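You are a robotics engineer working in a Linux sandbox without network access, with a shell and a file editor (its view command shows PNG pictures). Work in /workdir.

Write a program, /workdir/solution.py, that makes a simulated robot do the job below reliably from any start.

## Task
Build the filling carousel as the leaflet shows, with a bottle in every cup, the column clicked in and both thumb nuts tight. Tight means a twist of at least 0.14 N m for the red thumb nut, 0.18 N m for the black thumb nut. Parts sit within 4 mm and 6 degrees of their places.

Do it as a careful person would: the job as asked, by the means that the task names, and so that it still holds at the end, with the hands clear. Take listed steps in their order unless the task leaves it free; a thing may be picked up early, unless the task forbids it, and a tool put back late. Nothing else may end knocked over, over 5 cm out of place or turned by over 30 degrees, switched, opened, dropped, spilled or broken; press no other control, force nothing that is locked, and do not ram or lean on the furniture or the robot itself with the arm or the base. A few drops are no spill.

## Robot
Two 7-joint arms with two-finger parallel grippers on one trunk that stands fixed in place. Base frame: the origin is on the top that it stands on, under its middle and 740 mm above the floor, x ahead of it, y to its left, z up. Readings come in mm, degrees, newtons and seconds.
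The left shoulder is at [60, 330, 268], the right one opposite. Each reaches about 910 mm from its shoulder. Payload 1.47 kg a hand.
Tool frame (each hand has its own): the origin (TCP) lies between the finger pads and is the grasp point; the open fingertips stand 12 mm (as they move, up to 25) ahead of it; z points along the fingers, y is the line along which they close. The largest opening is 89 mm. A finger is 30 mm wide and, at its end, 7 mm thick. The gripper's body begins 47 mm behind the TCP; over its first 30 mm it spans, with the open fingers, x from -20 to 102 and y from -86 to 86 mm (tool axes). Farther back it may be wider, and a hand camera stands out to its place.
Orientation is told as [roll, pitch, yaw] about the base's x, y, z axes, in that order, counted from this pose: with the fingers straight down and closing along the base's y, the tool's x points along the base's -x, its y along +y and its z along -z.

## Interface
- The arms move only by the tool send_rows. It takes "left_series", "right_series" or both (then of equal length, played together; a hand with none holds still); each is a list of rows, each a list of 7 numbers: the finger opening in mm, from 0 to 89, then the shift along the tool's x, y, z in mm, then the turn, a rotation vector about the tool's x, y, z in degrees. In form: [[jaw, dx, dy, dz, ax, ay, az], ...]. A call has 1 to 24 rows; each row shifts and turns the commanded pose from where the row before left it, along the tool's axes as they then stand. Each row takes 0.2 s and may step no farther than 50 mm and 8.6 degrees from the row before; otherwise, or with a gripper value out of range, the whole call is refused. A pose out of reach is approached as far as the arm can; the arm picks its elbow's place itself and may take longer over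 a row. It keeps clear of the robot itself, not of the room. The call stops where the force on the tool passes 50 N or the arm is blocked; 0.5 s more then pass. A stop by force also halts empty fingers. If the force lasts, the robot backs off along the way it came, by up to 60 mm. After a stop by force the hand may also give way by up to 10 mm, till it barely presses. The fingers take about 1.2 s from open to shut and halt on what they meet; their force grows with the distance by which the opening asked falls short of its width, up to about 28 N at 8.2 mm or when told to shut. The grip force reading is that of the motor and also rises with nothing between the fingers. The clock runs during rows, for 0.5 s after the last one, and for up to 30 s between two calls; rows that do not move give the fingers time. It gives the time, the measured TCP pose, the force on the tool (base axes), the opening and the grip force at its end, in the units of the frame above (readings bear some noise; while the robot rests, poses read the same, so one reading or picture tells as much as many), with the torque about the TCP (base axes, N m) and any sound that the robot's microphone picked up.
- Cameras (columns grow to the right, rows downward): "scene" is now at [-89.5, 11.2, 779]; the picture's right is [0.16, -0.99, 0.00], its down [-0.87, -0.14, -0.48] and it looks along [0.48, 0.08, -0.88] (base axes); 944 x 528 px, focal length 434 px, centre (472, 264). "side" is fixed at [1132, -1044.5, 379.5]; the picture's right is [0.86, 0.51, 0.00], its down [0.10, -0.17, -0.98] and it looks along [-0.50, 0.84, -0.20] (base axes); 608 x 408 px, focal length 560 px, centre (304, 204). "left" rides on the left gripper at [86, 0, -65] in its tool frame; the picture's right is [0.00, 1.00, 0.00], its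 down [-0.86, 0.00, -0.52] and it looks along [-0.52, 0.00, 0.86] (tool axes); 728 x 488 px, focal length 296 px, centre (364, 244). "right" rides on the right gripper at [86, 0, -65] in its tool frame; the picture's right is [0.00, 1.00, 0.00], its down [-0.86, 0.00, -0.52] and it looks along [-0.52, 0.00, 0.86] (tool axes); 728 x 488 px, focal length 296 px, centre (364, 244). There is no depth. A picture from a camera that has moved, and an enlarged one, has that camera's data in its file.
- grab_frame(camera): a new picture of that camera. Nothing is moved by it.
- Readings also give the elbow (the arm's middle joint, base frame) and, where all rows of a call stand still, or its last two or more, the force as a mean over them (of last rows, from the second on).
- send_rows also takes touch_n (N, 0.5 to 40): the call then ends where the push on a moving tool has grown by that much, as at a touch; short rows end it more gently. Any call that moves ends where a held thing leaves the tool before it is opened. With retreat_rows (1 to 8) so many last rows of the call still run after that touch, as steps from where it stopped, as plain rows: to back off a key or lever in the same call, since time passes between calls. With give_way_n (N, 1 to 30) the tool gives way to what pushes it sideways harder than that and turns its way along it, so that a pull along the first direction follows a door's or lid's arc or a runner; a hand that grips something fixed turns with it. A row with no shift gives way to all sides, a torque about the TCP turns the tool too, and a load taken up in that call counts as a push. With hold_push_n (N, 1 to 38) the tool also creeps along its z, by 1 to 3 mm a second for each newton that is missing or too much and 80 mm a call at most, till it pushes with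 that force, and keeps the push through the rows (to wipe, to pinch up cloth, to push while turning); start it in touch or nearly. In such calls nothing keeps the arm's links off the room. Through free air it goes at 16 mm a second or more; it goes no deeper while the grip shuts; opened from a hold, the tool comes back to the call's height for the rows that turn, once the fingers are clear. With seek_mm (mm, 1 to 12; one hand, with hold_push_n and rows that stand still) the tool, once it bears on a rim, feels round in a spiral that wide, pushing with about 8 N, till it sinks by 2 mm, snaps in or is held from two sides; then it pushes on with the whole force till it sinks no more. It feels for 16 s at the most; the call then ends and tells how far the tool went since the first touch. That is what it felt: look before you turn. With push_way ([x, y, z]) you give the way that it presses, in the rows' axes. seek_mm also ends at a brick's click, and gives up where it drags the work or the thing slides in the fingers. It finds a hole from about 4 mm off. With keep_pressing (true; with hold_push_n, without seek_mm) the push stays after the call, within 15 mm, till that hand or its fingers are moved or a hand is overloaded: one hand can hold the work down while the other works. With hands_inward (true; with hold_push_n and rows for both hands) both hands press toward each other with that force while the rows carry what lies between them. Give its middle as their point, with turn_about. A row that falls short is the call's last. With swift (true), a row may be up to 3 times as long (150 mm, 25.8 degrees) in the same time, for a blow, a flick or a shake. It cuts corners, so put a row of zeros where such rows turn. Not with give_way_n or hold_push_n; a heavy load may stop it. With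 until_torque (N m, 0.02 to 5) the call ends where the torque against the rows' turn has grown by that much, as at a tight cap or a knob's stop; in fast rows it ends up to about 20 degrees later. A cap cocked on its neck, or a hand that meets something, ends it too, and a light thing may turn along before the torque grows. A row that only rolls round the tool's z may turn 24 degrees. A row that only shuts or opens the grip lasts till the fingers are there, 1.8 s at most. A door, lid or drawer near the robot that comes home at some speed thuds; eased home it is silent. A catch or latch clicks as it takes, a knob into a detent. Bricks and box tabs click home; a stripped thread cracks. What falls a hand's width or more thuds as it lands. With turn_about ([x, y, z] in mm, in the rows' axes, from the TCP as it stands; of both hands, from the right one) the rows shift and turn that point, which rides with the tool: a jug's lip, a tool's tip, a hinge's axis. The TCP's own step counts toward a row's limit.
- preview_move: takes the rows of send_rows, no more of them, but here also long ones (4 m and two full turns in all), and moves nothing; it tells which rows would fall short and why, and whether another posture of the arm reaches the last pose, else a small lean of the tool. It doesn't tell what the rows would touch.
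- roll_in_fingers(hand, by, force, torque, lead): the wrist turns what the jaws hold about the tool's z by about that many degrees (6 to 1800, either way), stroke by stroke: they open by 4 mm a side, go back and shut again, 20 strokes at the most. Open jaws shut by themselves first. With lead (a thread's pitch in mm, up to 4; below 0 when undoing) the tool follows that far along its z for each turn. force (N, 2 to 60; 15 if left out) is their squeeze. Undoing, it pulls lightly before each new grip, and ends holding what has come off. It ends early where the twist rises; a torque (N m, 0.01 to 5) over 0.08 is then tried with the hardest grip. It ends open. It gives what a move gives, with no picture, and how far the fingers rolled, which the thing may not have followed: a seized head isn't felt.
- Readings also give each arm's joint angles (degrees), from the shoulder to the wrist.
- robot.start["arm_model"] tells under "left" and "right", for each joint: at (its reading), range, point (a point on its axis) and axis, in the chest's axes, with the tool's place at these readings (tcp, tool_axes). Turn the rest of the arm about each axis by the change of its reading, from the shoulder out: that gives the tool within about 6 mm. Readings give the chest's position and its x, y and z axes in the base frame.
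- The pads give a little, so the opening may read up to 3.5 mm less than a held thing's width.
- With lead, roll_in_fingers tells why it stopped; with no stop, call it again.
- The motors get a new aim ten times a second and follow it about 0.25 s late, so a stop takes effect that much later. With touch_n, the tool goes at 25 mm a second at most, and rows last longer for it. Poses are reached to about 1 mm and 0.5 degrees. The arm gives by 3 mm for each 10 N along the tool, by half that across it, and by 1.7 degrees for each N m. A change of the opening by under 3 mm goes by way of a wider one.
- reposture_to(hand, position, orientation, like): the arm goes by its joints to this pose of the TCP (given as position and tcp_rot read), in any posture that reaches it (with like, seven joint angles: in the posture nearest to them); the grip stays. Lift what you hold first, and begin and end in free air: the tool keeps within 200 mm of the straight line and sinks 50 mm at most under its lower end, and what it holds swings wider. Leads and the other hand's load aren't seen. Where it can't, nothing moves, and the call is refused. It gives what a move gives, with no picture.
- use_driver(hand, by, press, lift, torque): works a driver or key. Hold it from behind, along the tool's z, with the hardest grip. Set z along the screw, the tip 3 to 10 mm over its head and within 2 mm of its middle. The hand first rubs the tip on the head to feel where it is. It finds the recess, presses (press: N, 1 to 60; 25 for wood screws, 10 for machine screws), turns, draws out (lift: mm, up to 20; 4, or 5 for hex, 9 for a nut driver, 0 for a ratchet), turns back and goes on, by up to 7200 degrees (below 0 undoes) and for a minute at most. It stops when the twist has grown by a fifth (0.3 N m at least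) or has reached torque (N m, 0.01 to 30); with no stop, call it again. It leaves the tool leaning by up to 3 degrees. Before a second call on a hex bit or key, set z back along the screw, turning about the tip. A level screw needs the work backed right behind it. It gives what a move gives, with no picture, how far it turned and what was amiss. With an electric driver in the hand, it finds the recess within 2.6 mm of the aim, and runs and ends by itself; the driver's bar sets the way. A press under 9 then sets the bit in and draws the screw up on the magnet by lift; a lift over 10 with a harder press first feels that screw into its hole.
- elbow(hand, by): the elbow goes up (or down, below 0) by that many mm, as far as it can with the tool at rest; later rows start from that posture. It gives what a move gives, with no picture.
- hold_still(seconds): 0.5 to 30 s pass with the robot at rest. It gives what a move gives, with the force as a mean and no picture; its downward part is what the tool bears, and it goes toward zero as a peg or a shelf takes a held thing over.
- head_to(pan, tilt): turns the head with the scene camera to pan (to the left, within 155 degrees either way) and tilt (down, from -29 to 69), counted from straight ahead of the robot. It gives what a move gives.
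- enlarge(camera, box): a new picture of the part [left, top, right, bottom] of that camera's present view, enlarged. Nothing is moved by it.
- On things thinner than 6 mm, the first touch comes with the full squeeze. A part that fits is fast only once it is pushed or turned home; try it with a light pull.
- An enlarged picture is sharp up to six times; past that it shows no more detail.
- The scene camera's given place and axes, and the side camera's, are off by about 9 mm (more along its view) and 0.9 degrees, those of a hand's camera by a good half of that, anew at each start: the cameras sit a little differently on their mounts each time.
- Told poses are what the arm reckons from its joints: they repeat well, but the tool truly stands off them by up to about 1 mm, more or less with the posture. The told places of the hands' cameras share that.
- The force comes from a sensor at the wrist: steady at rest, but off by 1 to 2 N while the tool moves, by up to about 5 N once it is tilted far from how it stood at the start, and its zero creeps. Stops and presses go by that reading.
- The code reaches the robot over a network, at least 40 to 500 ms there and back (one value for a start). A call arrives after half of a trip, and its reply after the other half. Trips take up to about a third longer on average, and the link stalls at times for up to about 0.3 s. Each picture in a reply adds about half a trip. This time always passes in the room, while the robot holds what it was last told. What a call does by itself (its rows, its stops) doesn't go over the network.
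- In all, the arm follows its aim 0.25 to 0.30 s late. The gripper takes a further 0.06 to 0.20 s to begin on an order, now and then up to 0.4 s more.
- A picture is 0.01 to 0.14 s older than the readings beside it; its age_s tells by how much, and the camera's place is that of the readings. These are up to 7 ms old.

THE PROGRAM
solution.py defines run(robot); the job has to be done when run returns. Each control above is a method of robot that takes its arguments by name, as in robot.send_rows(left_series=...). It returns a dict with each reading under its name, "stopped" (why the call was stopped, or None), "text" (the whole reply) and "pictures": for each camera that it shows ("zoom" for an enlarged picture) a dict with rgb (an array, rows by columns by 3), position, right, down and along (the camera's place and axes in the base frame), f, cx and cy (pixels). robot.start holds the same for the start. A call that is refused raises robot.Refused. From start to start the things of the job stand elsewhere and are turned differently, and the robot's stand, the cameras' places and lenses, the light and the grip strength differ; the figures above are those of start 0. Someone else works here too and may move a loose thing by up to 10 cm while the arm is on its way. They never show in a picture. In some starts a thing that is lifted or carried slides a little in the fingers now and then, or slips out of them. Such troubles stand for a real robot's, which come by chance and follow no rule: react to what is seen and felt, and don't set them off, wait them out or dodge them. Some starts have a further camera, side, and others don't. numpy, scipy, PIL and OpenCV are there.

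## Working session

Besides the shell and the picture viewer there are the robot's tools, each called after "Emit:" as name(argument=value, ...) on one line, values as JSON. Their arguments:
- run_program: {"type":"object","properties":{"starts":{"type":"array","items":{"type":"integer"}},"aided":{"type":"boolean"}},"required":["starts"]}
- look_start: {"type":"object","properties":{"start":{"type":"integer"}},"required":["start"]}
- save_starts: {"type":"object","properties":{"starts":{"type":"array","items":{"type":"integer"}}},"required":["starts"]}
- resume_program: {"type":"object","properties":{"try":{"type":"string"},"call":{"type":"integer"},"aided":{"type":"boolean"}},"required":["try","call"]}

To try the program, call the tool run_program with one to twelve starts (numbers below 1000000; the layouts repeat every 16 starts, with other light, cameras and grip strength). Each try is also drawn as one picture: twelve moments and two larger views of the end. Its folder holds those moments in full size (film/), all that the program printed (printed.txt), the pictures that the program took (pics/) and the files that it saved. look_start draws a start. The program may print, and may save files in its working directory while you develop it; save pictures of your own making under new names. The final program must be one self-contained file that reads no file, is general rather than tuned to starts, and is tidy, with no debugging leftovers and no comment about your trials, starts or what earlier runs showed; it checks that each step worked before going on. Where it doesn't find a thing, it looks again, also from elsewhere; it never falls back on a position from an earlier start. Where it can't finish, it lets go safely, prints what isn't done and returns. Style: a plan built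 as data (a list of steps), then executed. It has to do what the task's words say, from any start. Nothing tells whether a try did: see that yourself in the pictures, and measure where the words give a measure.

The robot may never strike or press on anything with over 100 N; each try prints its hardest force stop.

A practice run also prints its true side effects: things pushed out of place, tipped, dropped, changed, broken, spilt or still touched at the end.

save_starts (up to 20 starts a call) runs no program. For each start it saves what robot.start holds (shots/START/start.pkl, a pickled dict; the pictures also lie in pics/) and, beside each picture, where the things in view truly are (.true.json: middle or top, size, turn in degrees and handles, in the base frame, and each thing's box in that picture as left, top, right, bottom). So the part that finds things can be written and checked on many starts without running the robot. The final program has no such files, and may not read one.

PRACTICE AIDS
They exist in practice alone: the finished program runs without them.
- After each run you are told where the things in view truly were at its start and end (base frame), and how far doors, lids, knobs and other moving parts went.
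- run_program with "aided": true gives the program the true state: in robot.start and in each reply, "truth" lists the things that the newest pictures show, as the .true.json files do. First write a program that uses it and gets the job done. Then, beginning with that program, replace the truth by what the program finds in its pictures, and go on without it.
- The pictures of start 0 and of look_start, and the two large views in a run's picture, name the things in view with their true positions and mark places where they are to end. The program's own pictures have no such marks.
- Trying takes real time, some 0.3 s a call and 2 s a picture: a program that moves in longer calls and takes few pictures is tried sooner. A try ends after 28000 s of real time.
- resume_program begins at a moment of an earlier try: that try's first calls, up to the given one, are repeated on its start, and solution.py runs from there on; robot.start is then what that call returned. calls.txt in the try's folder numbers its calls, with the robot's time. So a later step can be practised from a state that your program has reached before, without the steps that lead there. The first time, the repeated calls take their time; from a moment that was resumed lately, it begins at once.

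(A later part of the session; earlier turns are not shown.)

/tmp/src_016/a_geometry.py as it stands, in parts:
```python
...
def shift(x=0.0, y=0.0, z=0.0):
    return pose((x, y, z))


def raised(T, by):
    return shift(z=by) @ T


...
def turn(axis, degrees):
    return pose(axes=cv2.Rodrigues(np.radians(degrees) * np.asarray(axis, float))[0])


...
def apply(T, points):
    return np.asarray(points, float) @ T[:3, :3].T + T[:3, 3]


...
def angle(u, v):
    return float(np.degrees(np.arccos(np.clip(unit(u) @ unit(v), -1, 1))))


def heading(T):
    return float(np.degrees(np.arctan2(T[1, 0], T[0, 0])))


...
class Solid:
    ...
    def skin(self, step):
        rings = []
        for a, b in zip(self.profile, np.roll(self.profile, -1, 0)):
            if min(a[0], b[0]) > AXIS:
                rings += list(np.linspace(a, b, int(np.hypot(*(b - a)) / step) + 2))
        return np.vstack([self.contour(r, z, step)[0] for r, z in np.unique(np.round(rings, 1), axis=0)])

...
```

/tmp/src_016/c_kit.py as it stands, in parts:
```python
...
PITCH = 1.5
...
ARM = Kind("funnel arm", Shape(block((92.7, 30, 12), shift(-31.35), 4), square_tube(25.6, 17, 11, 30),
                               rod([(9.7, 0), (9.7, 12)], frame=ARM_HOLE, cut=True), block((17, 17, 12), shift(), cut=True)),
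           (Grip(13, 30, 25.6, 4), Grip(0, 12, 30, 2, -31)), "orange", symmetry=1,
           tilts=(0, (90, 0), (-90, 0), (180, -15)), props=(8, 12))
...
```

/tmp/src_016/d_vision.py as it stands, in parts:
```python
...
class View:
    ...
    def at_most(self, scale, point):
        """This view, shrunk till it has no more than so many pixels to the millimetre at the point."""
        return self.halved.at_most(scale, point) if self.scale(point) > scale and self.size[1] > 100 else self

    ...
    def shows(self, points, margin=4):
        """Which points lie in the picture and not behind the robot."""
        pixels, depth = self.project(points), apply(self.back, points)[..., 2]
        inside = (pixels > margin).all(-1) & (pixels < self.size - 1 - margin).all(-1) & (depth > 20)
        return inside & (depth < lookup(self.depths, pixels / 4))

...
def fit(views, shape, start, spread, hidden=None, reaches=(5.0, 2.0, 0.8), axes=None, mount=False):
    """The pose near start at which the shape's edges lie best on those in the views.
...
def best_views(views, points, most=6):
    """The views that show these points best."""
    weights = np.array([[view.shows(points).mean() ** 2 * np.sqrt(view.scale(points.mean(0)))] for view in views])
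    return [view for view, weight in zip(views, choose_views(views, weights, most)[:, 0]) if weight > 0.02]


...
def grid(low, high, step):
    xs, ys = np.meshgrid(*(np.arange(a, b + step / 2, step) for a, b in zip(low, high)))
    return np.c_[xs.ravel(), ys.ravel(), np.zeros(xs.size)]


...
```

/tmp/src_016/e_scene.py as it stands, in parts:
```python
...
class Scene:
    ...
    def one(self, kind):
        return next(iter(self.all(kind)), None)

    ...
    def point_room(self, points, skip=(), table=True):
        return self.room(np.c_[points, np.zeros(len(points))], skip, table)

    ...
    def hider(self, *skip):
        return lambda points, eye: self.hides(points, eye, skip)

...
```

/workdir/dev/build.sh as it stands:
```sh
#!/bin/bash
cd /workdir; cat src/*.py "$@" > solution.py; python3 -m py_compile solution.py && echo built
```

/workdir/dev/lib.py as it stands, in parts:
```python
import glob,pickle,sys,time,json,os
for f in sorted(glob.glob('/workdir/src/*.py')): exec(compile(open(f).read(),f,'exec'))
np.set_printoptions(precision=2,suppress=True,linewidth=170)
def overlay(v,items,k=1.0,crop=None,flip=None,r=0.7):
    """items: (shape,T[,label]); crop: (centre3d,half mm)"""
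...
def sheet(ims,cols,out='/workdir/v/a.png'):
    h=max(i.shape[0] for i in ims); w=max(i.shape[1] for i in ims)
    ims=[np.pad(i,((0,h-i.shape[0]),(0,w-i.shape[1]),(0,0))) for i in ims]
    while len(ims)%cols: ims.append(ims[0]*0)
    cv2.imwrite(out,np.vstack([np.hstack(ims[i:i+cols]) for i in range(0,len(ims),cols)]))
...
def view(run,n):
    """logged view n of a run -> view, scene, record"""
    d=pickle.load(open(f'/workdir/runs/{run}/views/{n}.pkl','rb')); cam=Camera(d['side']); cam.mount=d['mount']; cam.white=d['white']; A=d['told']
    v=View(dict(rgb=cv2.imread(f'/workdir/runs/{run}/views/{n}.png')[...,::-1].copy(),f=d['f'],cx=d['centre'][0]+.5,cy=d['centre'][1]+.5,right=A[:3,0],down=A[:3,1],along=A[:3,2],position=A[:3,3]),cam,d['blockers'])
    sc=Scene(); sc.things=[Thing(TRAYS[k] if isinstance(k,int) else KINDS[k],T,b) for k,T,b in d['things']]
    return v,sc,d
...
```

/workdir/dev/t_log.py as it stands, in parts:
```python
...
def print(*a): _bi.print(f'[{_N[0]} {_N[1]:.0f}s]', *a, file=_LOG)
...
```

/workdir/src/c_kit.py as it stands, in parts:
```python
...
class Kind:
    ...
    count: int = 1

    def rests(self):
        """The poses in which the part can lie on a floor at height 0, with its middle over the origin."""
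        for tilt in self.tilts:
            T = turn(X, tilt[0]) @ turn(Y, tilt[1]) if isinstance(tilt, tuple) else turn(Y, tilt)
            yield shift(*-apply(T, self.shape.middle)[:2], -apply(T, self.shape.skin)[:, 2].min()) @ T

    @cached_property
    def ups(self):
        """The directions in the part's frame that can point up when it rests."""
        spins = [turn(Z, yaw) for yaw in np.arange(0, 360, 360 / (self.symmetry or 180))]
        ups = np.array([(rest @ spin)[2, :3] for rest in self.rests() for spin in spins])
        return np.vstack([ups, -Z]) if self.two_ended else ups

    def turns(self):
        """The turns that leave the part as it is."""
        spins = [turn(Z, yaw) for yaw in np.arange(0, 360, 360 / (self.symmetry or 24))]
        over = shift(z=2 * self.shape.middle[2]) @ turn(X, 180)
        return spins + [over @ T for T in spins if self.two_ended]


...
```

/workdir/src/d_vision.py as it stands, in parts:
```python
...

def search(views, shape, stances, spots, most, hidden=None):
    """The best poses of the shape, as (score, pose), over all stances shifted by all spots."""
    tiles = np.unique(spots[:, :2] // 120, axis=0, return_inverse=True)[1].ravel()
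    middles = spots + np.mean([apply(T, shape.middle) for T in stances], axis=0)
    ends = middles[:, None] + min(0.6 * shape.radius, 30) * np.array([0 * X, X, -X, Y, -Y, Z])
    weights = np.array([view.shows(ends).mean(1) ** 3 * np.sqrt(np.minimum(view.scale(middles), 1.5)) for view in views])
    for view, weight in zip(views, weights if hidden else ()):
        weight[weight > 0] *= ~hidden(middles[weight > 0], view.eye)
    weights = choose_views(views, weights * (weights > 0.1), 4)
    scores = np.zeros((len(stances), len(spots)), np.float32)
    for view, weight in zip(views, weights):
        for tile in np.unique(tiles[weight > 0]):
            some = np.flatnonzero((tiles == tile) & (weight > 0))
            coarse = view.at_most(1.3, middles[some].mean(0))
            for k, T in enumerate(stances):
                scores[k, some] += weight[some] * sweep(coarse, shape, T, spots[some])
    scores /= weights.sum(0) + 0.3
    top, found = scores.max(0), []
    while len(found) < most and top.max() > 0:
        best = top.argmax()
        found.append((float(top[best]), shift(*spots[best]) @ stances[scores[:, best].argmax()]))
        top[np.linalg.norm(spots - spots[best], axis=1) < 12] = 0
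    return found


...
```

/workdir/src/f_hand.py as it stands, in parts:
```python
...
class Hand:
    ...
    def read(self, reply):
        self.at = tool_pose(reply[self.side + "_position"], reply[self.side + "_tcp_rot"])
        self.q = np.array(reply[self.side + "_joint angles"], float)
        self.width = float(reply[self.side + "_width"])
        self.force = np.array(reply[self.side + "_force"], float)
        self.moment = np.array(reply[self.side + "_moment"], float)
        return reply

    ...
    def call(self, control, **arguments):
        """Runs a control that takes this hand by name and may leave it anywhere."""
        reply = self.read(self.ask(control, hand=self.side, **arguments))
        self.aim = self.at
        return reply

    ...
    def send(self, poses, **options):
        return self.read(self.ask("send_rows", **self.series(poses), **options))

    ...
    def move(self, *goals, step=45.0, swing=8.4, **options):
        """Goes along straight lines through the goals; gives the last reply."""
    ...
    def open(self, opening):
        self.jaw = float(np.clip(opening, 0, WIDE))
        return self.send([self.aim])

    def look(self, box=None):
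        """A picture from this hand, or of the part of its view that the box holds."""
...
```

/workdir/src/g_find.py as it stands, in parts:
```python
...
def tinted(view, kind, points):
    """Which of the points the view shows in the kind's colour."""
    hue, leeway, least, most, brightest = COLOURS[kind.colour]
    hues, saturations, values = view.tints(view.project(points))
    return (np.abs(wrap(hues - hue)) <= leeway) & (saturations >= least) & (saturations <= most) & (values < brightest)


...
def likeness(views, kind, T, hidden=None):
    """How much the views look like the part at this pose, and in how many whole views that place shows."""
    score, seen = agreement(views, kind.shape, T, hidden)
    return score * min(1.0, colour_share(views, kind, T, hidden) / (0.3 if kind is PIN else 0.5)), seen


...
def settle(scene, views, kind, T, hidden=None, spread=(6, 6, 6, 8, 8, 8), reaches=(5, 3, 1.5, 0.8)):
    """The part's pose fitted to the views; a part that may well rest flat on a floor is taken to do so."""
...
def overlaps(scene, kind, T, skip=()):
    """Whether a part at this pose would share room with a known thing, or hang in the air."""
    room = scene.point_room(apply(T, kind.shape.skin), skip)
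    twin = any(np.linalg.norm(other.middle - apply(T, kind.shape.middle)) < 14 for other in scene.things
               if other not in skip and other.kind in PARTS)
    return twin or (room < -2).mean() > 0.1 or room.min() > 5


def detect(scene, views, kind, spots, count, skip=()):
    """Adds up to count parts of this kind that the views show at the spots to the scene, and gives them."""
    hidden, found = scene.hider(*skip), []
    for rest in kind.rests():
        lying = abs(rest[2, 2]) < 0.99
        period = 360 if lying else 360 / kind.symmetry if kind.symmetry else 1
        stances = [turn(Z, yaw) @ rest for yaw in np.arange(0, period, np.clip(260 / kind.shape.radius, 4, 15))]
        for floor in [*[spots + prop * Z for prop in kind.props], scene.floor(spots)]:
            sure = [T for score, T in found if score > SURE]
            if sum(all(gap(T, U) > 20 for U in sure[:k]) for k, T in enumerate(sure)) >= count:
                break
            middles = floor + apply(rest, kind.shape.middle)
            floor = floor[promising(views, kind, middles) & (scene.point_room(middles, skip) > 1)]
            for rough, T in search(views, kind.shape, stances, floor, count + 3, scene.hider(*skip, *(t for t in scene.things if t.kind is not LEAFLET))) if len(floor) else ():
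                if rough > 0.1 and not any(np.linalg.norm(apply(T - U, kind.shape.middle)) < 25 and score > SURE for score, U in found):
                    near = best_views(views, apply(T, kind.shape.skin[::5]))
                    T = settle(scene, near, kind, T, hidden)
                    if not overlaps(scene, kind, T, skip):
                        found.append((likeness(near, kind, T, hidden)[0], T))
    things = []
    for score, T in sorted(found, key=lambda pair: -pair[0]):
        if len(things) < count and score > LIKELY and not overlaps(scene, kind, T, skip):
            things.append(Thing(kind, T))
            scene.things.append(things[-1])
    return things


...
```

```bash
cd /workdir; awk -F'[][ ]' '$2>=345 && $2<=463' runs/019_start7/log.txt | cut -c1-250; sed -n '450,457p' runs/019_start7/calls.txt; echo; awk -F'[][ ]' '$2>=300 && $2<=412' runs/019_start2/log.txt | cut -c1-200
```

```text
[348 692s]      hold column [-0.5  0.8 -0.4  0.  -0.1  0.1] w 16.1 err [-1.2  0.1  0.5] g [-0.9 -0.   0.5] 0.73 0.90
[349 692s]      base [0. 0. 0.] onto [0. 0. 0. 0. 0. 0.]
[353 698s]    send r touch=6 | heard: snap / row 1 (right hand): TOUCH | F [-1.1 -0.3 -0.4] w 16.1 at [392.2 117.9 144. ]
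[353 698s]      sink -1.2
[354 716s]      send r hold_=25 | the right: [-2.1, -2.1, -0.7] | F [-0.6 -1.1  7.5] w 16.1 at [389.7 116.  143.5]
[355 717s]      send r touch=5 | row 1 (right hand): TOUCH | F [ 0.5  0.  -0.7] w 16.1 at [389.6 116.  143.5]
[360 722s]  DOUBT column [-1.8 -2.2 -0.3  0.4 -0.1 -0.4] 0.72 0.90 err [-2.8 -2.2 -0.5]
[370 741s]  DOUBT column [-1.9 -2.   0.1 -0.2 -0.1 -0. ] 0.71 3.57 err [-2.8 -2.2 -0.5]
[370 741s] == spacer tube [ 340. -255.   39.] t0 right cost 3.9 w24 slant 0 tip [-12.   -0.   47.5] 0cpu
[374 747s]      track [-0.3  0.6 -0.2  0.  -0.   0.5] 0.92 1.00
[377 749s]      track [-0.1 -0.1 -0.1  0.  -0.   0.1] 0.92 1.00
[379 753s]      send r touch=7 |  | F [-0.1 -0.2  0.2] w 44.4 at [ 339.  -266.8   76.5]
[383 761s]      hold spacer tube [-0.5 -0.4 -0.1 -0.  -0.3  0. ] w 23.9 err [-0.9 -0.  -0. ] g [-0. -0.  1.] 0.85 0.79
[385 761s]      base [-0.4 -0.3  0.1] onto [-1.6 -1.   0.   0.  -0.   1. ]
[389 770s]      send r touch=6 | row 3 (right hand): TOUCH | F [-1.2 -0.7  0.7] w 23.9 at [390.3 121.7 122.6]
[389 770s]      sink 1.0
[392 773s]      sits spacer tube [-0.3 -0.1 -0.   0.1 -0.2 -0.2] 0.85 0.86 err [-1.3 -1.2  0.7]
[395 782s] == funnel arm [574.   4.  15.] t0 left cost 2.8 w25.6 slant 0 tip [-0.  0. 14.] 0cpu
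[399 789s]      track [ 0.3  0.3 -0.3 -0.  -0.  -0.1] 0.84 1.00
[402 791s]      track [-0.1  0.   0.   0.  -0.  -0. ] 0.83 1.00
[404 796s]      send l touch=7 |  | F [-0.4  0.   0.8] w 45.3 at [578.8  35.2  39.5]
[408 802s]      hold funnel arm [ 0.3 -0.6 -0.3  0.  -0.1 -0.1] w 26.0 err [-0.9  0.1  0.6] g [-0.  0.  1.] 0.83 0.84
[410 802s]      base [-0.6 -0.6  0.2] onto [-0.8 -0.6  0.  -0.  -0.   0.2]
[414 809s]      send l touch=6 | row 2 (left hand): TOUCH | F [-1.3  0.1  1.8] w 26.0 at [390.6 133.8 158.8]
[414 809s]      sink 0.9
[417 812s]      sits funnel arm [-0.5 -0.7 -0.1  1.  -0.  -0.1] 0.87 0.88 err [-0.8 -0.5  0.6]
[418 814s] == black thumb nut [ 220. -231.    8.] t0 right None 0cpu
[418 814s] == black thumb nut [ 220. -231.    8.] t0 left cost 3.9 w27.3 slant 0 tip [-0. -0.  4.] 0cpu
[422 820s]      track [-0.3 -0.1 -0.2  0.   0.   0.2] 0.84 1.00
[425 822s]      track [-0.   0.  -0.   0.   0.   0.1] 0.00 0.00
[427 825s]      send l touch=7 |  | F [0.4 0.1 0.9] w 47.1 at [ 219.5 -231.1   29. ]
[431 833s]      hold black thumb nut [ 0.3 -0.1  0.3  0.   0.3 -0. ] w 28.1  g [ 0. -0.  1.] 0.62 0.75
[433 833s]      base [-0.4 -0.3  0.1] onto [-0.7 -0.8  0.   0.  -0.   0.1]
[437 838s]      send l touch=6 | row 1 (left hand): TOUCH | F [-1.2  0.2  1.2] w 28.1 at [390.1 133.7 186. ]
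[437 838s]      sink 7.4
[438 904s]      roll l torqu=0.22 | fingers rolled: 1040.0 / strokes: 7 | F [-0.4 -0.7  0.6] w 41.6 at [389.7 133.6 179.7]
[439 967s]      roll l torqu=0.22 | fingers rolled: 900.0 / strokes: 6 | F [-0.2 -0.2  0.7] w 41.6 at [389.4 133.8 176. ]
[455 985s]    send l  | heard: pop | F [-0.1 -0.8  0.2] w 28.1 at [388.5 132.7 177.1]
[462 995s]    tighten False [0.04, 0.04, 0.03, 0.04, 0.03, 0.04, 0.04, 0.04, 0.04, 0.04, 0.04, 0.04, 0.03, 0.04, 0.03, 0.02, 0.04, 0.04, 0.03, 0.04]
450 979.1 s send_rows
451 980.1 s send_rows
452 981.2 s send_rows
453 982.2 s send_rows
454 984.0 s send_rows
455 985.2 s send_rows
456 986.2 s send_rows
457 987.2 s send_rows

[303 603s]      hold column [ 0.1  0.1 -0.  -0.1  0.1  0.1] w 15.9 err [-2.5 -0.7 -0.2] g [0.7 0.  0.7] 0.60 0.61
[304 603s]      base [0. 0. 0.] onto [ 0.  0.  0.  0. -0.  0.]
[308 608s]    send r touch=6 | heard: snap / row 1 (right hand): TOUCH | F [ 3.8  1.5 -1.5] w 15.9 at [395.6 109.9  95.3]
[308 608s]      sink 0.1
[309 625s]      send r hold_=25 | the right: [-1.8, -1.1, -0.7] | F [3.5 2.  9.3] w 15.9 at [393.9 109.1  94.5]
[310 626s]      send r touch=5 | row 1 (right hand): TOUCH | F [3.1 0.6 0.3] w 15.9 at [393.9 109.1  94.5]
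[315 631s]      sits column [-0.5 -1.2 -0.1  0.1  0.2  1.2] 0.58 0.82 err [-3.1 -2.2 -0.5]
[315 631s] == spacer tube [588. -45.  35.] t0 right cost 4.3 w24 slant 0 tip [ 0.  12.  47.5] 1cpu
[319 637s]      track [-0.   0.7 -0.  -0.   0.  -0.2] 0.92 1.00
[322 638s]      track [-0.  -0.2  0.   0.  -0.  -0.1] 0.92 1.00
[324 642s]      send r touch=7 |  | F [ 1.5 -0.2  0.3] w 44.3 at [585.7 -32.7  72.4]
[328 648s]      hold spacer tube [-0.1  0.8 -0.  -0.3 -0.1 -0. ] w 24.0 err [-1.1 -0.7  0.6] g [ 0. -0.  1.] 0.80 0.78
[330 648s]      base [-0.5 -0.2  0.2] onto [-1.7 -0.7  0.  -0.  -0.   0.1]
[334 653s]      send r touch=6 | row 1 (right hand): TOUCH | F [ 0.6 -0.4 -0.8] w 24.0 at [404.  123.5 217.5]
[334 653s]      sink 95.8
[335 662s]      send r hold_=10 | the right: [-1.0, -1.7, -80.5] | F [ 1.  -0.5 -0.3] w 24.0 at [403.5 122.3 137.7]
[336 664s]      send r touch=6 | row 1 (right hand): TOUCH | F [ 0.7 -1.3  0.6] w 24.0 at [403.8 122.2 122.5]
[336 664s]      sink 0.8
[339 666s]      sits spacer tube [-0.2 -0.3  0.  -0.1 -0.1  0.1] 0.82 0.86 err [-1.3 -0.5  0.7]
[342 672s] == funnel arm [557.  80.  15.] t0 left cost 3.5 w25.6 slant 0 tip [-0.  0. 14.] 0cpu
[346 678s]      track [-0.4  0.7 -0.3  0.  -0.   0. ] 0.82 1.00
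[349 680s]      track [-0.2 -0.  -0.   0.  -0.  -0.1] 0.80 1.00
[351 683s]      send l touch=7 |  | F [-0.5  0.4  1.1] w 45.9 at [554.8  49.4  38.5]
[354 688s]    send l  | heard: thud / row 9 (left hand): the held thing left the tool | F [-0.6  0.3  1.1] w 0.0 at [548.   52.6 225.8]
[354 688s] funnel arm: the funnel arm slipped out of the fingers
[368 706s] stock 1cpu gone [] new [('funnel arm', [550.0, 68.0, 16.0], 0)] missing []
[368 706s] == funnel arm [550.  68.  16.] t0 left cost 3.7 w25.6 slant 0 tip [ 0.  0. 14.] 0cpu
[371 711s]      track [ 0.  -0.6 -0.5 -0.   0.  -0.1] 0.84 1.00
[374 712s]      track [ 0.1  0.1 -0.  -0.   0.   0. ] 0.85 1.00
[376 715s]      send l touch=7 |  | F [-0.7  0.5  1. ] w 45.9 at [549.5  35.9  38.2]
[379 721s]    send l  | row 11 (left hand): the held thing left the tool | F [-0.5  0.2  1. ] w 0.0 at [531.5  45.9 225.5]
[379 721s] funnel arm: the funnel arm slipped out of the fingers
[394 742s] stock 1cpu gone [] new [('funnel arm', [521.0, 47.0, 31.0], 9)] missing []
[394 742s] == funnel arm [521.  47.  31.] t9 left cost 4.2 w25.6 slant 9 tip [ 0.  0. 14.] 0cpu
[397 747s]      track [ 1.1  2.9  4.8 -0.9  3.   3.1] 0.41 1.00
[397 747s] funnel arm: the funnel arm lies otherwise than it seemed
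[399 750s] == funnel arm [522.  50.  36.] t12 left cost 5.2 w25.6 slant 12 tip [-0.  0. 14.] 0cpu
[403 757s]      track [-1.2 -3.6  0.8  6.  -3.4 -8.9] 0.52 1.00
[403 757s] funnel arm: the funnel arm lies otherwise than it seemed
[405 759s] == funnel arm [521.  46.  37.] t9 left cost 6.9 w25.6 slant 9 tip [-0.  0. 14.] 1cpu
[408 763s]      track [-0.9 -0.4  0.5  4.8 -2.9 -2.4] 0.47 0.96
[411 765s] funnel arm: the funnel arm is not where it was
```

```bash
cd /workdir; cat > dev/t_x.py <<'EOF'

def run(robot):
    np.set_printoptions(precision=2, suppress=True)
    scene = Scene()
    left, right = hands = Hand(robot, "left", scene), Hand(robot, "right", scene)
    left.other, right.other = right, left
    h = left; h.jaw = h.width
    def show(r): print(h.at[:3, 3], round(heading(h.at), 1), h.force, h.moment, h.width, r.get('heard', ''), r['stopped'] or '')
    show(h.open(0))
    for _ in range(18): show(h.move(h.aim @ turn(Z, 2.5)))
EOF
dev/build.sh dev/t_x.py
```

```text
built
```

Emit:
resume_program(try="019_start7", call=439, aided=true)

```text
start 7: the program ran to its end; ended at 988 s after 19 calls; force stops 0; side effects: fill top nut is still touched; picture: runs/020_start7/film.png
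truly, at the start (base frame, mm): carousel base middle [392.0, 52.0, 30.0], turned 90.0 degrees; thrust ring middle [370.0, -327.0, 16.0], turned 90.0 degrees; turntable middle [524.0, -286.0, 27.0], turned -18.0 degrees; index pin middle [369.0, -104.0, 22.0], turned -58.0 degrees; ruled bottle middle [188.0, 402.0, 40.0], turned 154.0 degrees; ruled bottle middle [537.0, 402.0, 44.0], turned -69.0 degrees; ruled bottle middle [436.0, 306.0, 44.0], turned -158.0 degrees; ruled bottle middle [490.0, 485.0, 40.0], turned -22.0 degrees; ruled bottle middle [613.0, 352.0, 40.0], turned 83.0 degrees; ruled bottle middle [406.0, 243.0, 44.0], turned 17.0 degrees; spacer tube middle [339.0, -255.0, 39.0], turned -94.0 degrees; funnel arm middle [574.0, 5.0, 15.0], turned 84.0 degrees; collar funnel middle [336.0, 523.0, 29.0], turned -99.0 degrees; strainer middle [235.0, 314.0, 9.0], turned 148.0 degrees; dust lid middle [554.0, 239.0, 17.0], turned 167.0 degrees; square column middle [300.0, -247.0, 22.0], turned -48.0 degrees
truly, at the end (base frame, mm): carousel base middle [390.0, 51.0, 30.0], turned 91.0 degrees; thrust ring middle [391.0, 19.0, 17.0], turned 96.0 degrees; turntable middle [391.0, 19.0, 34.0], turned -29.0 degrees; index pin middle [464.0, 20.0, 26.0], turned -50.0 degrees; ruled bottle middle [435.0, 45.0, 63.0], turned 158.0 degrees; ruled bottle middle [346.0, -8.0, 63.0], turned -139.0 degrees; ruled bottle middle [391.0, -34.0, 63.0], turned -167.0 degrees; ruled bottle middle [346.0, 44.0, 63.0], turned -49.0 degrees; ruled bottle middle [390.0, 71.0, 63.0], turned 86.0 degrees; ruled bottle middle [436.0, -7.0, 63.0], turned -2.0 degrees; spacer tube middle [389.0, 133.0, 87.0], turned -90.0 degrees; funnel arm middle [387.0, 101.0, 136.0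], turned 90.0 degrees; collar funnel middle [336.0, 523.0, 29.0], turned -99.0 degrees; strainer middle [235.0, 314.0, 9.0], turned 148.0 degrees; dust lid middle [554.0, 239.0, 17.0], turned 167.0 degrees; square column middle [388.0, 133.0, 89.0], turned 90.0 degrees
[389.5 133.6 176.1] 130.6 [-0.3 -0.1  0.9] [ 0.04 -0.05  0.01] 28.1  
[389.5 133.6 176. ] 128.2 [ 0.2 -0.3  1.1] [ 0.07 -0.03  0.04] 28.1  
[389.5 133.7 176. ] 125.7 [ 0.1 -0.3  0.8] [ 0.01 -0.03  0.04] 28.1  
[389.5 133.6 175.9] 123.2 [0.1 0.2 1. ] [0.03 0.   0.03] 28.1  
[389.5 133.6 175.9] 120.8 [-0.6  0.5  1.6] [-0.05 -0.07  0.04] 28.1  
[389.5 133.7 175.8] 118.3 [-0.1 -0.7  1.3] [ 0.06 -0.06  0.03] 28.1  
[389.5 133.7 175.8] 115.6 [ 0.5 -0.2  1.1] [ 0.02 -0.09  0.04] 28.1  
[389.5 133.7 175.7] 113.1 [ 0.2 -0.4  1.3] [ 0.04 -0.06  0.04] 28.1  
[389.6 133.7 175.7] 110.6 [-0.1 -0.4  1. ] [ 0.01 -0.02  0.04] 28.1  
[389.5 133.7 175.6] 108.4 [ 0.6 -0.8  1. ] [0.06 0.   0.04] 28.1  
[389.6 133.7 175.6] 105.7 [ 0.3 -0.5  1. ] [0.02 0.01 0.04] 28.1  
[389.4 133.9 175.3] 103.2 [-0.1 -0.1  0.9] [ 0.   -0.01  0.04] 28.1  
[389.4 133.8 175.3] 100.6 [ 0.1 -0.5  1.1] [ 0.01 -0.06  0.04] 28.1  
[389.4 133.8 175.2] 98.3 [-0.6 -0.8  1. ] [ 0.06 -0.09  0.03] 28.1  
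[389.3 133.8 175.2] 95.7 [-0.1 -0.6 -1.3] [-0.04 -0.08  0.04] 28.1  
[388.7 132.9 177.2] 93.4 [-0.1 -0.8  0.2] [-0.09 -0.04  0.03] 28.1 pop 
[388.6 133.1 176.8] 93.4 [ 0.1 -0.9 -0.4] [-0.09 -0.04  0.02] 28.1  
[387.2 132.8 177.1] 92.9 [ 1.5 -0.3 -1.6] [-0.07 -0.22  0.04] 28.1  
[386.4 132.7 177.2] 92.9 [ 2.  -0.1 -2.2] [ 0.04 -0.3   0.04] 28.1
```

```bash
cd /workdir; cat > dev/t_x.py <<'EOF'

def run(robot):
    np.set_printoptions(precision=2, suppress=True)
    scene = Scene()
    left, right = hands = Hand(robot, "left", scene), Hand(robot, "right", scene)
    left.other, right.other = right, left
    h = left; h.jaw = h.width
    def show(r, tag=''): print(tag, h.at[:3, 3], round(heading(h.at), 1), h.q[6], h.force, h.moment[2], h.width, r.get('heard', ''), r['stopped'] or '', r.get('fingers rolled', ''))
    show(h.move(raised(h.aim, 2) @ turn(Z, -60)))
    show(h.open(0))
    for k in range(16):
        r = h.send([raised(h.aim, 0.4)]); show(r, k)
        if 'pop' in r['text']: break
    h.aim = h.at
    show(h.move(raised(h.aim, -8), touch_n=8), 'push')
    show(h.send([h.aim] * 6, hold_push_n=12), 'hold'); h.aim = h.at
    show(h.open(42)); h.aim = h.at
    for k in range(3):
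        r = h.call("roll_in_fingers", by=1800, force=15, torque=0.216, lead=PITCH); show(r, 'roll'); h.jaw = h.width
        if r['stopped']: break
    show(h.move(h.aim @ turn(Z, -60)))
    show(h.open(0))
    for _ in range(12):
        show(h.move(h.aim @ turn(Z, 2.5)))
        if h.moment[2] > 0.3: break
    show(h.open(42)); h.aim = h.at
    h.move(raised(h.aim, 60)); h.look()
EOF
dev/build.sh dev/t_x.py
```

```text
built
```

Emit:
resume_program(try="019_start7", call=439, aided=true)

```text
start 7: the program ran to its end; ended at 1031 s after 31 calls; force stops 0; side effects: none; picture: runs/021_start7/film.png
truly, at the start (base frame, mm): carousel base middle [392.0, 52.0, 30.0], turned 90.0 degrees; thrust ring middle [370.0, -327.0, 16.0], turned 90.0 degrees; turntable middle [524.0, -286.0, 27.0], turned -18.0 degrees; index pin middle [369.0, -104.0, 22.0], turned -58.0 degrees; ruled bottle middle [188.0, 402.0, 40.0], turned 154.0 degrees; ruled bottle middle [537.0, 402.0, 44.0], turned -69.0 degrees; ruled bottle middle [436.0, 306.0, 44.0], turned -158.0 degrees; ruled bottle middle [490.0, 485.0, 40.0], turned -22.0 degrees; ruled bottle middle [613.0, 352.0, 40.0], turned 83.0 degrees; ruled bottle middle [406.0, 243.0, 44.0], turned 17.0 degrees; spacer tube middle [339.0, -255.0, 39.0], turned -94.0 degrees; funnel arm middle [574.0, 5.0, 15.0], turned 84.0 degrees; collar funnel middle [336.0, 523.0, 29.0], turned -99.0 degrees; strainer middle [235.0, 314.0, 9.0], turned 148.0 degrees; dust lid middle [554.0, 239.0, 17.0], turned 167.0 degrees; square column middle [300.0, -247.0, 22.0], turned -48.0 degrees
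truly, at the end (base frame, mm): carousel base middle [390.0, 51.0, 30.0], turned 91.0 degrees; turntable middle [391.0, 19.0, 34.0], turned -29.0 degrees; index pin middle [464.0, 20.0, 26.0], turned -50.0 degrees; ruled bottle middle [435.0, 45.0, 63.0], turned 158.0 degrees; ruled bottle middle [346.0, -8.0, 63.0], turned -139.0 degrees; ruled bottle middle [391.0, -34.0, 63.0], turned -167.0 degrees; ruled bottle middle [346.0, 44.0, 63.0], turned -49.0 degrees; ruled bottle middle [390.0, 71.0, 63.0], turned 86.0 degrees; ruled bottle middle [436.0, -7.0, 63.0], turned -2.0 degrees; spacer tube middle [390.0, 134.0, 85.0], turned -89.0 degrees; funnel arm middle [390.0, 103.0, 135.0], turned 91.0 degrees; collar funnel middle [336.0, 523.0, 29.0], turned -99.0 degrees; strainer middle [235.0, 314.0, 9.0], turned 148.0 degrees; dust lid middle [554.0, 239.0, 17.0], turned 167.0 degrees; square column middle [389.0, 134.0, 87.0], turned 91.0 degrees; red thumb nut middle [391.0, 19.0, 58.0], turned -42.0 degrees
 [389.5 134.  178. ] -169.4 -121.5 [-0.3 -0.4  0.9] 0.01 41.6   
 [389.6 133.9 178. ] -169.3 -121.5 [-0.3 -1.1  0.9] 0.01 27.6   
0 [389.6 133.9 178. ] -169.3 -121.5 [-0.1 -1.1  1. ] 0.01 27.6   
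1 [389.6 133.9 178. ] -169.3 -121.5 [-0.2 -1.4  1. ] 0.0 27.6   
2 [389.5 133.9 178. ] -169.3 -121.4 [ 0.2 -1.2 -1.6] -0.01 27.6   
3 [389.6 133.9 178. ] -169.3 -121.5 [ 0.1 -0.7 -2. ] 0.0 27.6   
4 [389.5 133.9 178. ] -169.3 -121.4 [ 1.  -1.2 -5.2] -0.01 27.6   
5 [389.5 133.9 178. ] -169.4 -121.5 [ 0.2 -0.7 -5.5] -0.02 27.6   
6 [389.5 133.8 178. ] -169.4 -121.5 [ 0.1 -0.5 -5.4] 0.0 27.6   
7 [389.5 133.9 178. ] -169.4 -121.5 [ 0.7 -1.2 -8.4] -0.02 27.6   
8 [389.5 133.9 178. ] -169.4 -121.5 [ 0.4 -1.  -8.5] -0.01 27.6   
9 [390.1 133.5 182.7] -169.3 -121.4 [-0.4 -0.1 -0.8] 0.01 27.6 pop  
push [389.8 133.7 178. ] -169.3 -121.6 [-0.6  0.8  1.6] 0.0 27.6 snap stopped in row 1 (left hand): the force on the tool changed by as much as was asked; the commanded pose now lies on the row's line, as far along as the tool got 
hold [389.9 133.6 178. ] -169.4 -121.8 [-4.3  3.6 10.9] -0.02 27.6   
 [389.8 133.6 177.9] -169.3 -121.7 [-0.4  0.   1. ] 0.01 41.6   
roll [390.  133.9 177. ] 175.4 -137.8 [ 0.  -0.5  1.1] 0.02 41.6  the twist at the wrist rose to the torque asked for 200.0
 [389.8 134.  177.1] -124.6 -82.7 [-0.4 -0.1  1.3] 0.02 41.6   
 [389.7 134.1 177. ] -124.7 -82.8 [-0.8  0.2  1.6] 0.01 28.1   
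 [389.7 134.1 177. ] -126.7 -84.7 [-0.9 -0.5  1. ] 0.24 28.1   
 [389.7 134.1 177. ] -129.1 -87.1 [-0.8 -0.3  1. ] 0.25 28.1   
 [389.8 134.2 177. ] -131.8 -89.1 [-0.2  0.3  1.4] 0.26 28.1   
 [389.8 134.3 176.9] -134.2 -91.5 [ 0.  -0.3  1.1] 0.24 28.1   
 [389.9 134.3 176.9] -136.8 -94.1 [-0.6 -0.6  1.1] 0.18 28.1   
 [389.9 134.2 176.9] -139.3 -96.5 [-0.4 -0.4  1.4] 0.14 27.6   
 [389.9 134.2 176.8] -141.9 -98.8 [-0.2 -0.6  1.9] 0.18 27.6   
 [390.  134.3 176.8] -144.2 -101.0 [ 0.1 -0.2  1.5] 0.18 27.6   
 [390.2 134.4 176.8] -146.6 -103.4 [ 0.6 -0.6  1.1] 0.25 27.6   
 [390.3 134.3 176.8] -149.2 -105.8 [ 0.  -0.6  1.5] 0.33 27.6   
 [390.3 134.4 176.8] -149.8 -106.4 [-0.2 -0.2  1.1] 0.01 41.6
```

```bash
cd /workdir; cat runs/021_start7/printed.txt | head -5
```

```text
 [389.5 134.  178. ] -169.4 -121.5 [-0.3 -0.4  0.9] 0.01 41.6   
 [389.6 133.9 178. ] -169.3 -121.5 [-0.3 -1.1  0.9] 0.01 27.6   
0 [389.6 133.9 178. ] -169.3 -121.5 [-0.1 -1.1  1. ] 0.01 27.6   
1 [389.6 133.9 178. ] -169.3 -121.5 [-0.2 -1.4  1. ] 0.0 27.6   
2 [389.5 133.9 178. ] -169.3 -121.4 [ 0.2 -1.2 -1.6] -0.01 27.6   
```

```bash
cd /workdir; ls runs/019_start2/views | sort -n | awk -F. '$1>379 && $1<430 && $2=="png"' | tr '\n' ' '; cat > /tmp/a.py <<'EOF'
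exec(open('/workdir/dev/lib.py').read())
run='019_start2'; ns=sorted(int(f[:-4]) for f in os.listdir(f'runs/{run}/views') if f.endswith('pkl') and 379<int(f[:-4])<=394)
V=[view(run,n) for n in ns]; vs=[v[0] for v in V]; sc=V[0][1]
tr=V[0][2]['truth']; print([t for t in (tr['things'] if isinstance(tr,dict) else tr) if 'arm' in t['name']])
_,s2,_=view(run,397); _,s3,_=view(run,max(int(f[:-4]) for f in os.listdir(f'runs/{run}/views') if int(f[:-4])<437))
ims=[]
for s in (s2,s3):
    T=s.one(ARM).pose; print(likeness(best_views(vs,apply(T,ARM.shape.skin[::5])),ARM,T,sc.hider()),s.one(ARM).middle)
    ims+=[overlay(v,[(ARM.shape,T)],crop=(s.one(ARM).middle,70,280),r=0.5) for v in vs[::2]]
sheet(ims,4)
EOF
OMP_NUM_THREADS=1 python3 /tmp/a.py
```

```text
384.png 385.png 387.png 388.png 390.png 391.png 393.png 394.png 397.png 403.png 408.png 411.png 415.png 416.png 418.png 419.png 421.png 422.png 424.png 425.png [{'name': 'funnel arm', 'centre': [517.0, 47.0, 19.0], 'size': [93.0, 30.0, 30.0], 'yaw': 155.0, 'tilt': 153, 'foot_top_z': [-16.0, 54.0]}]
(np.float64(0.5673361134008261), 3.9834229256133815) [521.25  46.65  31.37]
(np.float64(0.5598380260809409), 4.0) [520.46  46.78  23.1 ]
```

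View /workdir/v/a.png

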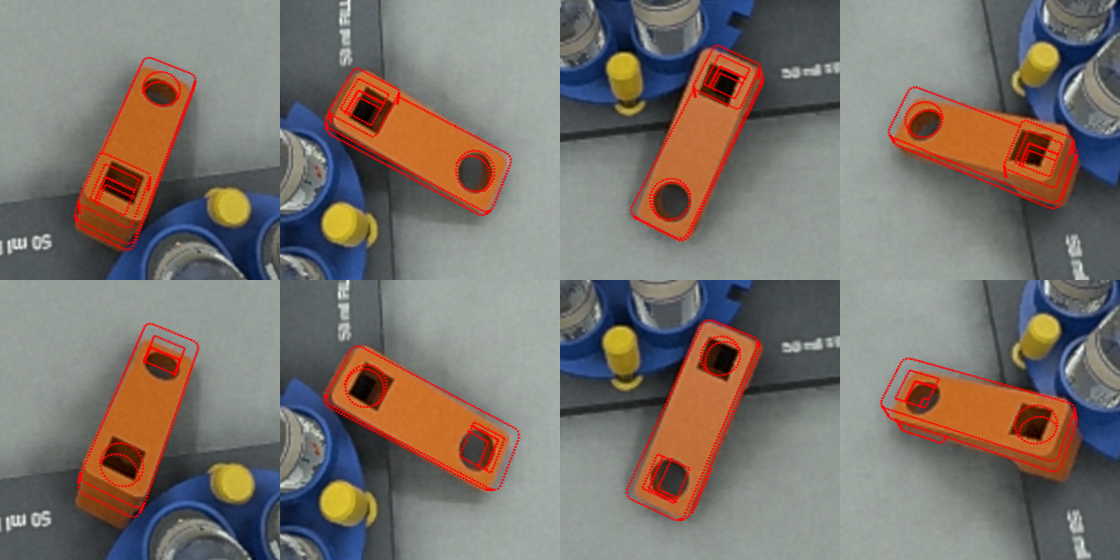

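```bash
cd /workdir; cat > dev/ed.py <<'EOF'
def sub(f,a,b,n=1):
    s=open(f).read(); assert s.count(a)>=1,(f,a); assert n==0 or s.count(a)==n,(f,a,s.count(a)); open(f,'w').write(s.replace(a,b))
def cut(f,a,b,new):
    s=open(f).read(); i=s.index(a); j=s.index(b,i) if b else len(s); open(f,'w').write(s[:i]+new+s[j:])
A,B,C,D,E,F,G,H,I,J=('/workdir/src/'+n+'.py' for n in 'a_geometry b_arm c_kit d_vision e_scene f_hand g_find h_grasp i_work j_plan'.split()); L='/workdir/dev/t_log.py'
EOF
python3 - <<'EOF'
exec(open('/workdir/dev/ed.py').read())
sub(D,'''def search(views, shape, stances, spots, most, hidden=None):
    """The best poses of the shape, as (score, pose), over all stances shifted by all spots."""
''','''def tally(views, shape, stances, spots, hidden=None, scale=1.3):
    """For each stance and each spot, how well the shape's edges agree with the views when it is shifted there."""
''')
sub(D,'view.at_most(1.3, middles','view.at_most(scale, middles')
sub(D,'''    scores /= weights.sum(0) + 0.3
    top, found''','''    return scores / (weights.sum(0) + 0.3)


def search(views, shape, stances, spots, most, hidden=None):
    """The best poses of the shape in different places, as (score, pose), over all stances shifted by all spots."""
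    scores = tally(views, shape, stances, spots, hidden)
    top, found''')
sub(C,'''    def turns(self):''','''    @cached_property
    def attitudes(self):
        """Poses with the middle at the origin that cover all the ways in which the part can be turned."""
        tilts = np.degrees(np.arccos(np.linspace(1, 0 if self.two_ended else -1, 150 if self.two_ended else 300)))
        spins = np.arange(0, 360 / (self.symmetry or 360), 15)
        return np.array([turn(Z, 137.5 * k) @ turn(Y, tilt) @ turn(Z, spin) @ shift(*-self.shape.middle)
                         for k, tilt in enumerate(tilts) for spin in spins])

    def turns(self):''')
sub(G,'''def detect(scene''','''def colour_spot(scene, views, kind, spots):
    """The middle of the free place, at any height over the spots, that the most views show in the kind's colour."""
    points = np.vstack([spots[::2] + z * Z for z in range(3, 200, 5)])
    votes = np.sum([view.shows(points) & tinted(view, kind, points) for view in views], axis=0)
    points, votes = points[votes > 2], votes[votes > 2]
    free = scene.point_room(points) > 2 if len(points) else np.zeros(0, bool)
    if not free.any():
        return []
    points = points[free][np.argsort(-votes[free])[:int(kind.shape.radius ** 2 / 12)]]
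    near = cdist(points, points) < kind.shape.radius
    return [points[near[near.sum(1).argmax()]].mean(0)]


def any_attitude(scene, views, kind, middle, hidden):
    """The best poses, as (score, pose), of a part near this middle that may lean on anything or lie on anything."""
    shape, stances = kind.shape, kind.attitudes
    steps = np.arange(-3, 4) * min(shape.radius, 55) / 12
    spots = middle + np.array(list(itertools.product(steps, repeat=3)))
    near = best_views(views, spots[::7])
    scores = tally(near, shape, stances, spots, scale=45 / shape.radius)
    top, found = scores.max(1), []
    facing = stances[:, :3, :3] if kind.symmetry else stances[:, :3, [2, 2, 2]]
    while len(found) < 10 and top.max() > 0:
        best = top.argmax()
        top[np.einsum("nij,ij->n", facing, facing[best]) > 2.85] = 0
        T = fit(near, shape, shift(*spots[scores[best].argmax()]) @ stances[best], (6, 6, 6, 12, 12, 12), hidden, (8, 5, 3))
        T = settle(scene, near, kind, T, hidden)
        found.append((likeness(near, kind, T, hidden)[0], T))
    return found


def detect(scene''')
EOF
cat > /tmp/a.py <<'EOF'
exec(open('/workdir/dev/lib.py').read())
run='019_start2'; ns=sorted(int(f[:-4]) for f in os.listdir(f'runs/{run}/views') if f.endswith('pkl') and 379<int(f[:-4])<=394)
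V=[view(run,n) for n in ns]; vs=[v[0] for v in V]; sc=V[0][1]
t=time.time(); m=colour_spot(sc,vs,ARM,grid((380,-100),(660,200),3)); print(m,time.time()-t)
f=any_attitude(sc,vs,ARM,m[0],sc.hider()); print(time.time()-t)
for s,T in f: print(round(s,2),apply(T,ARM.shape.middle),round(angle(T[:3,2],Z)),overlaps(sc,ARM,T))
EOF
OMP_NUM_THREADS=1 python3 /tmp/a.py
```

```text
[array([508.94,  54.14,  33.83])] 0.2158360481262207
22.072611331939697
0.85 [517.5   48.07  19.29] 152 False
0.73 [517.76  48.54  19.5 ] 152 True
0.59 [525.27  44.2   35.98] 26 False
0.73 [517.76  48.54  19.5 ] 152 True
0.64 [521.22  46.8   29.19] 17 False
0.85 [517.5   48.07  19.29] 152 False
0.57 [521.42  46.82  31.9 ] 9 False
0.53 [519.58  47.3   25.49] 165 False
0.85 [517.5   48.07  19.29] 152 False
0.64 [521.59  46.64  29.44] 18 False
```

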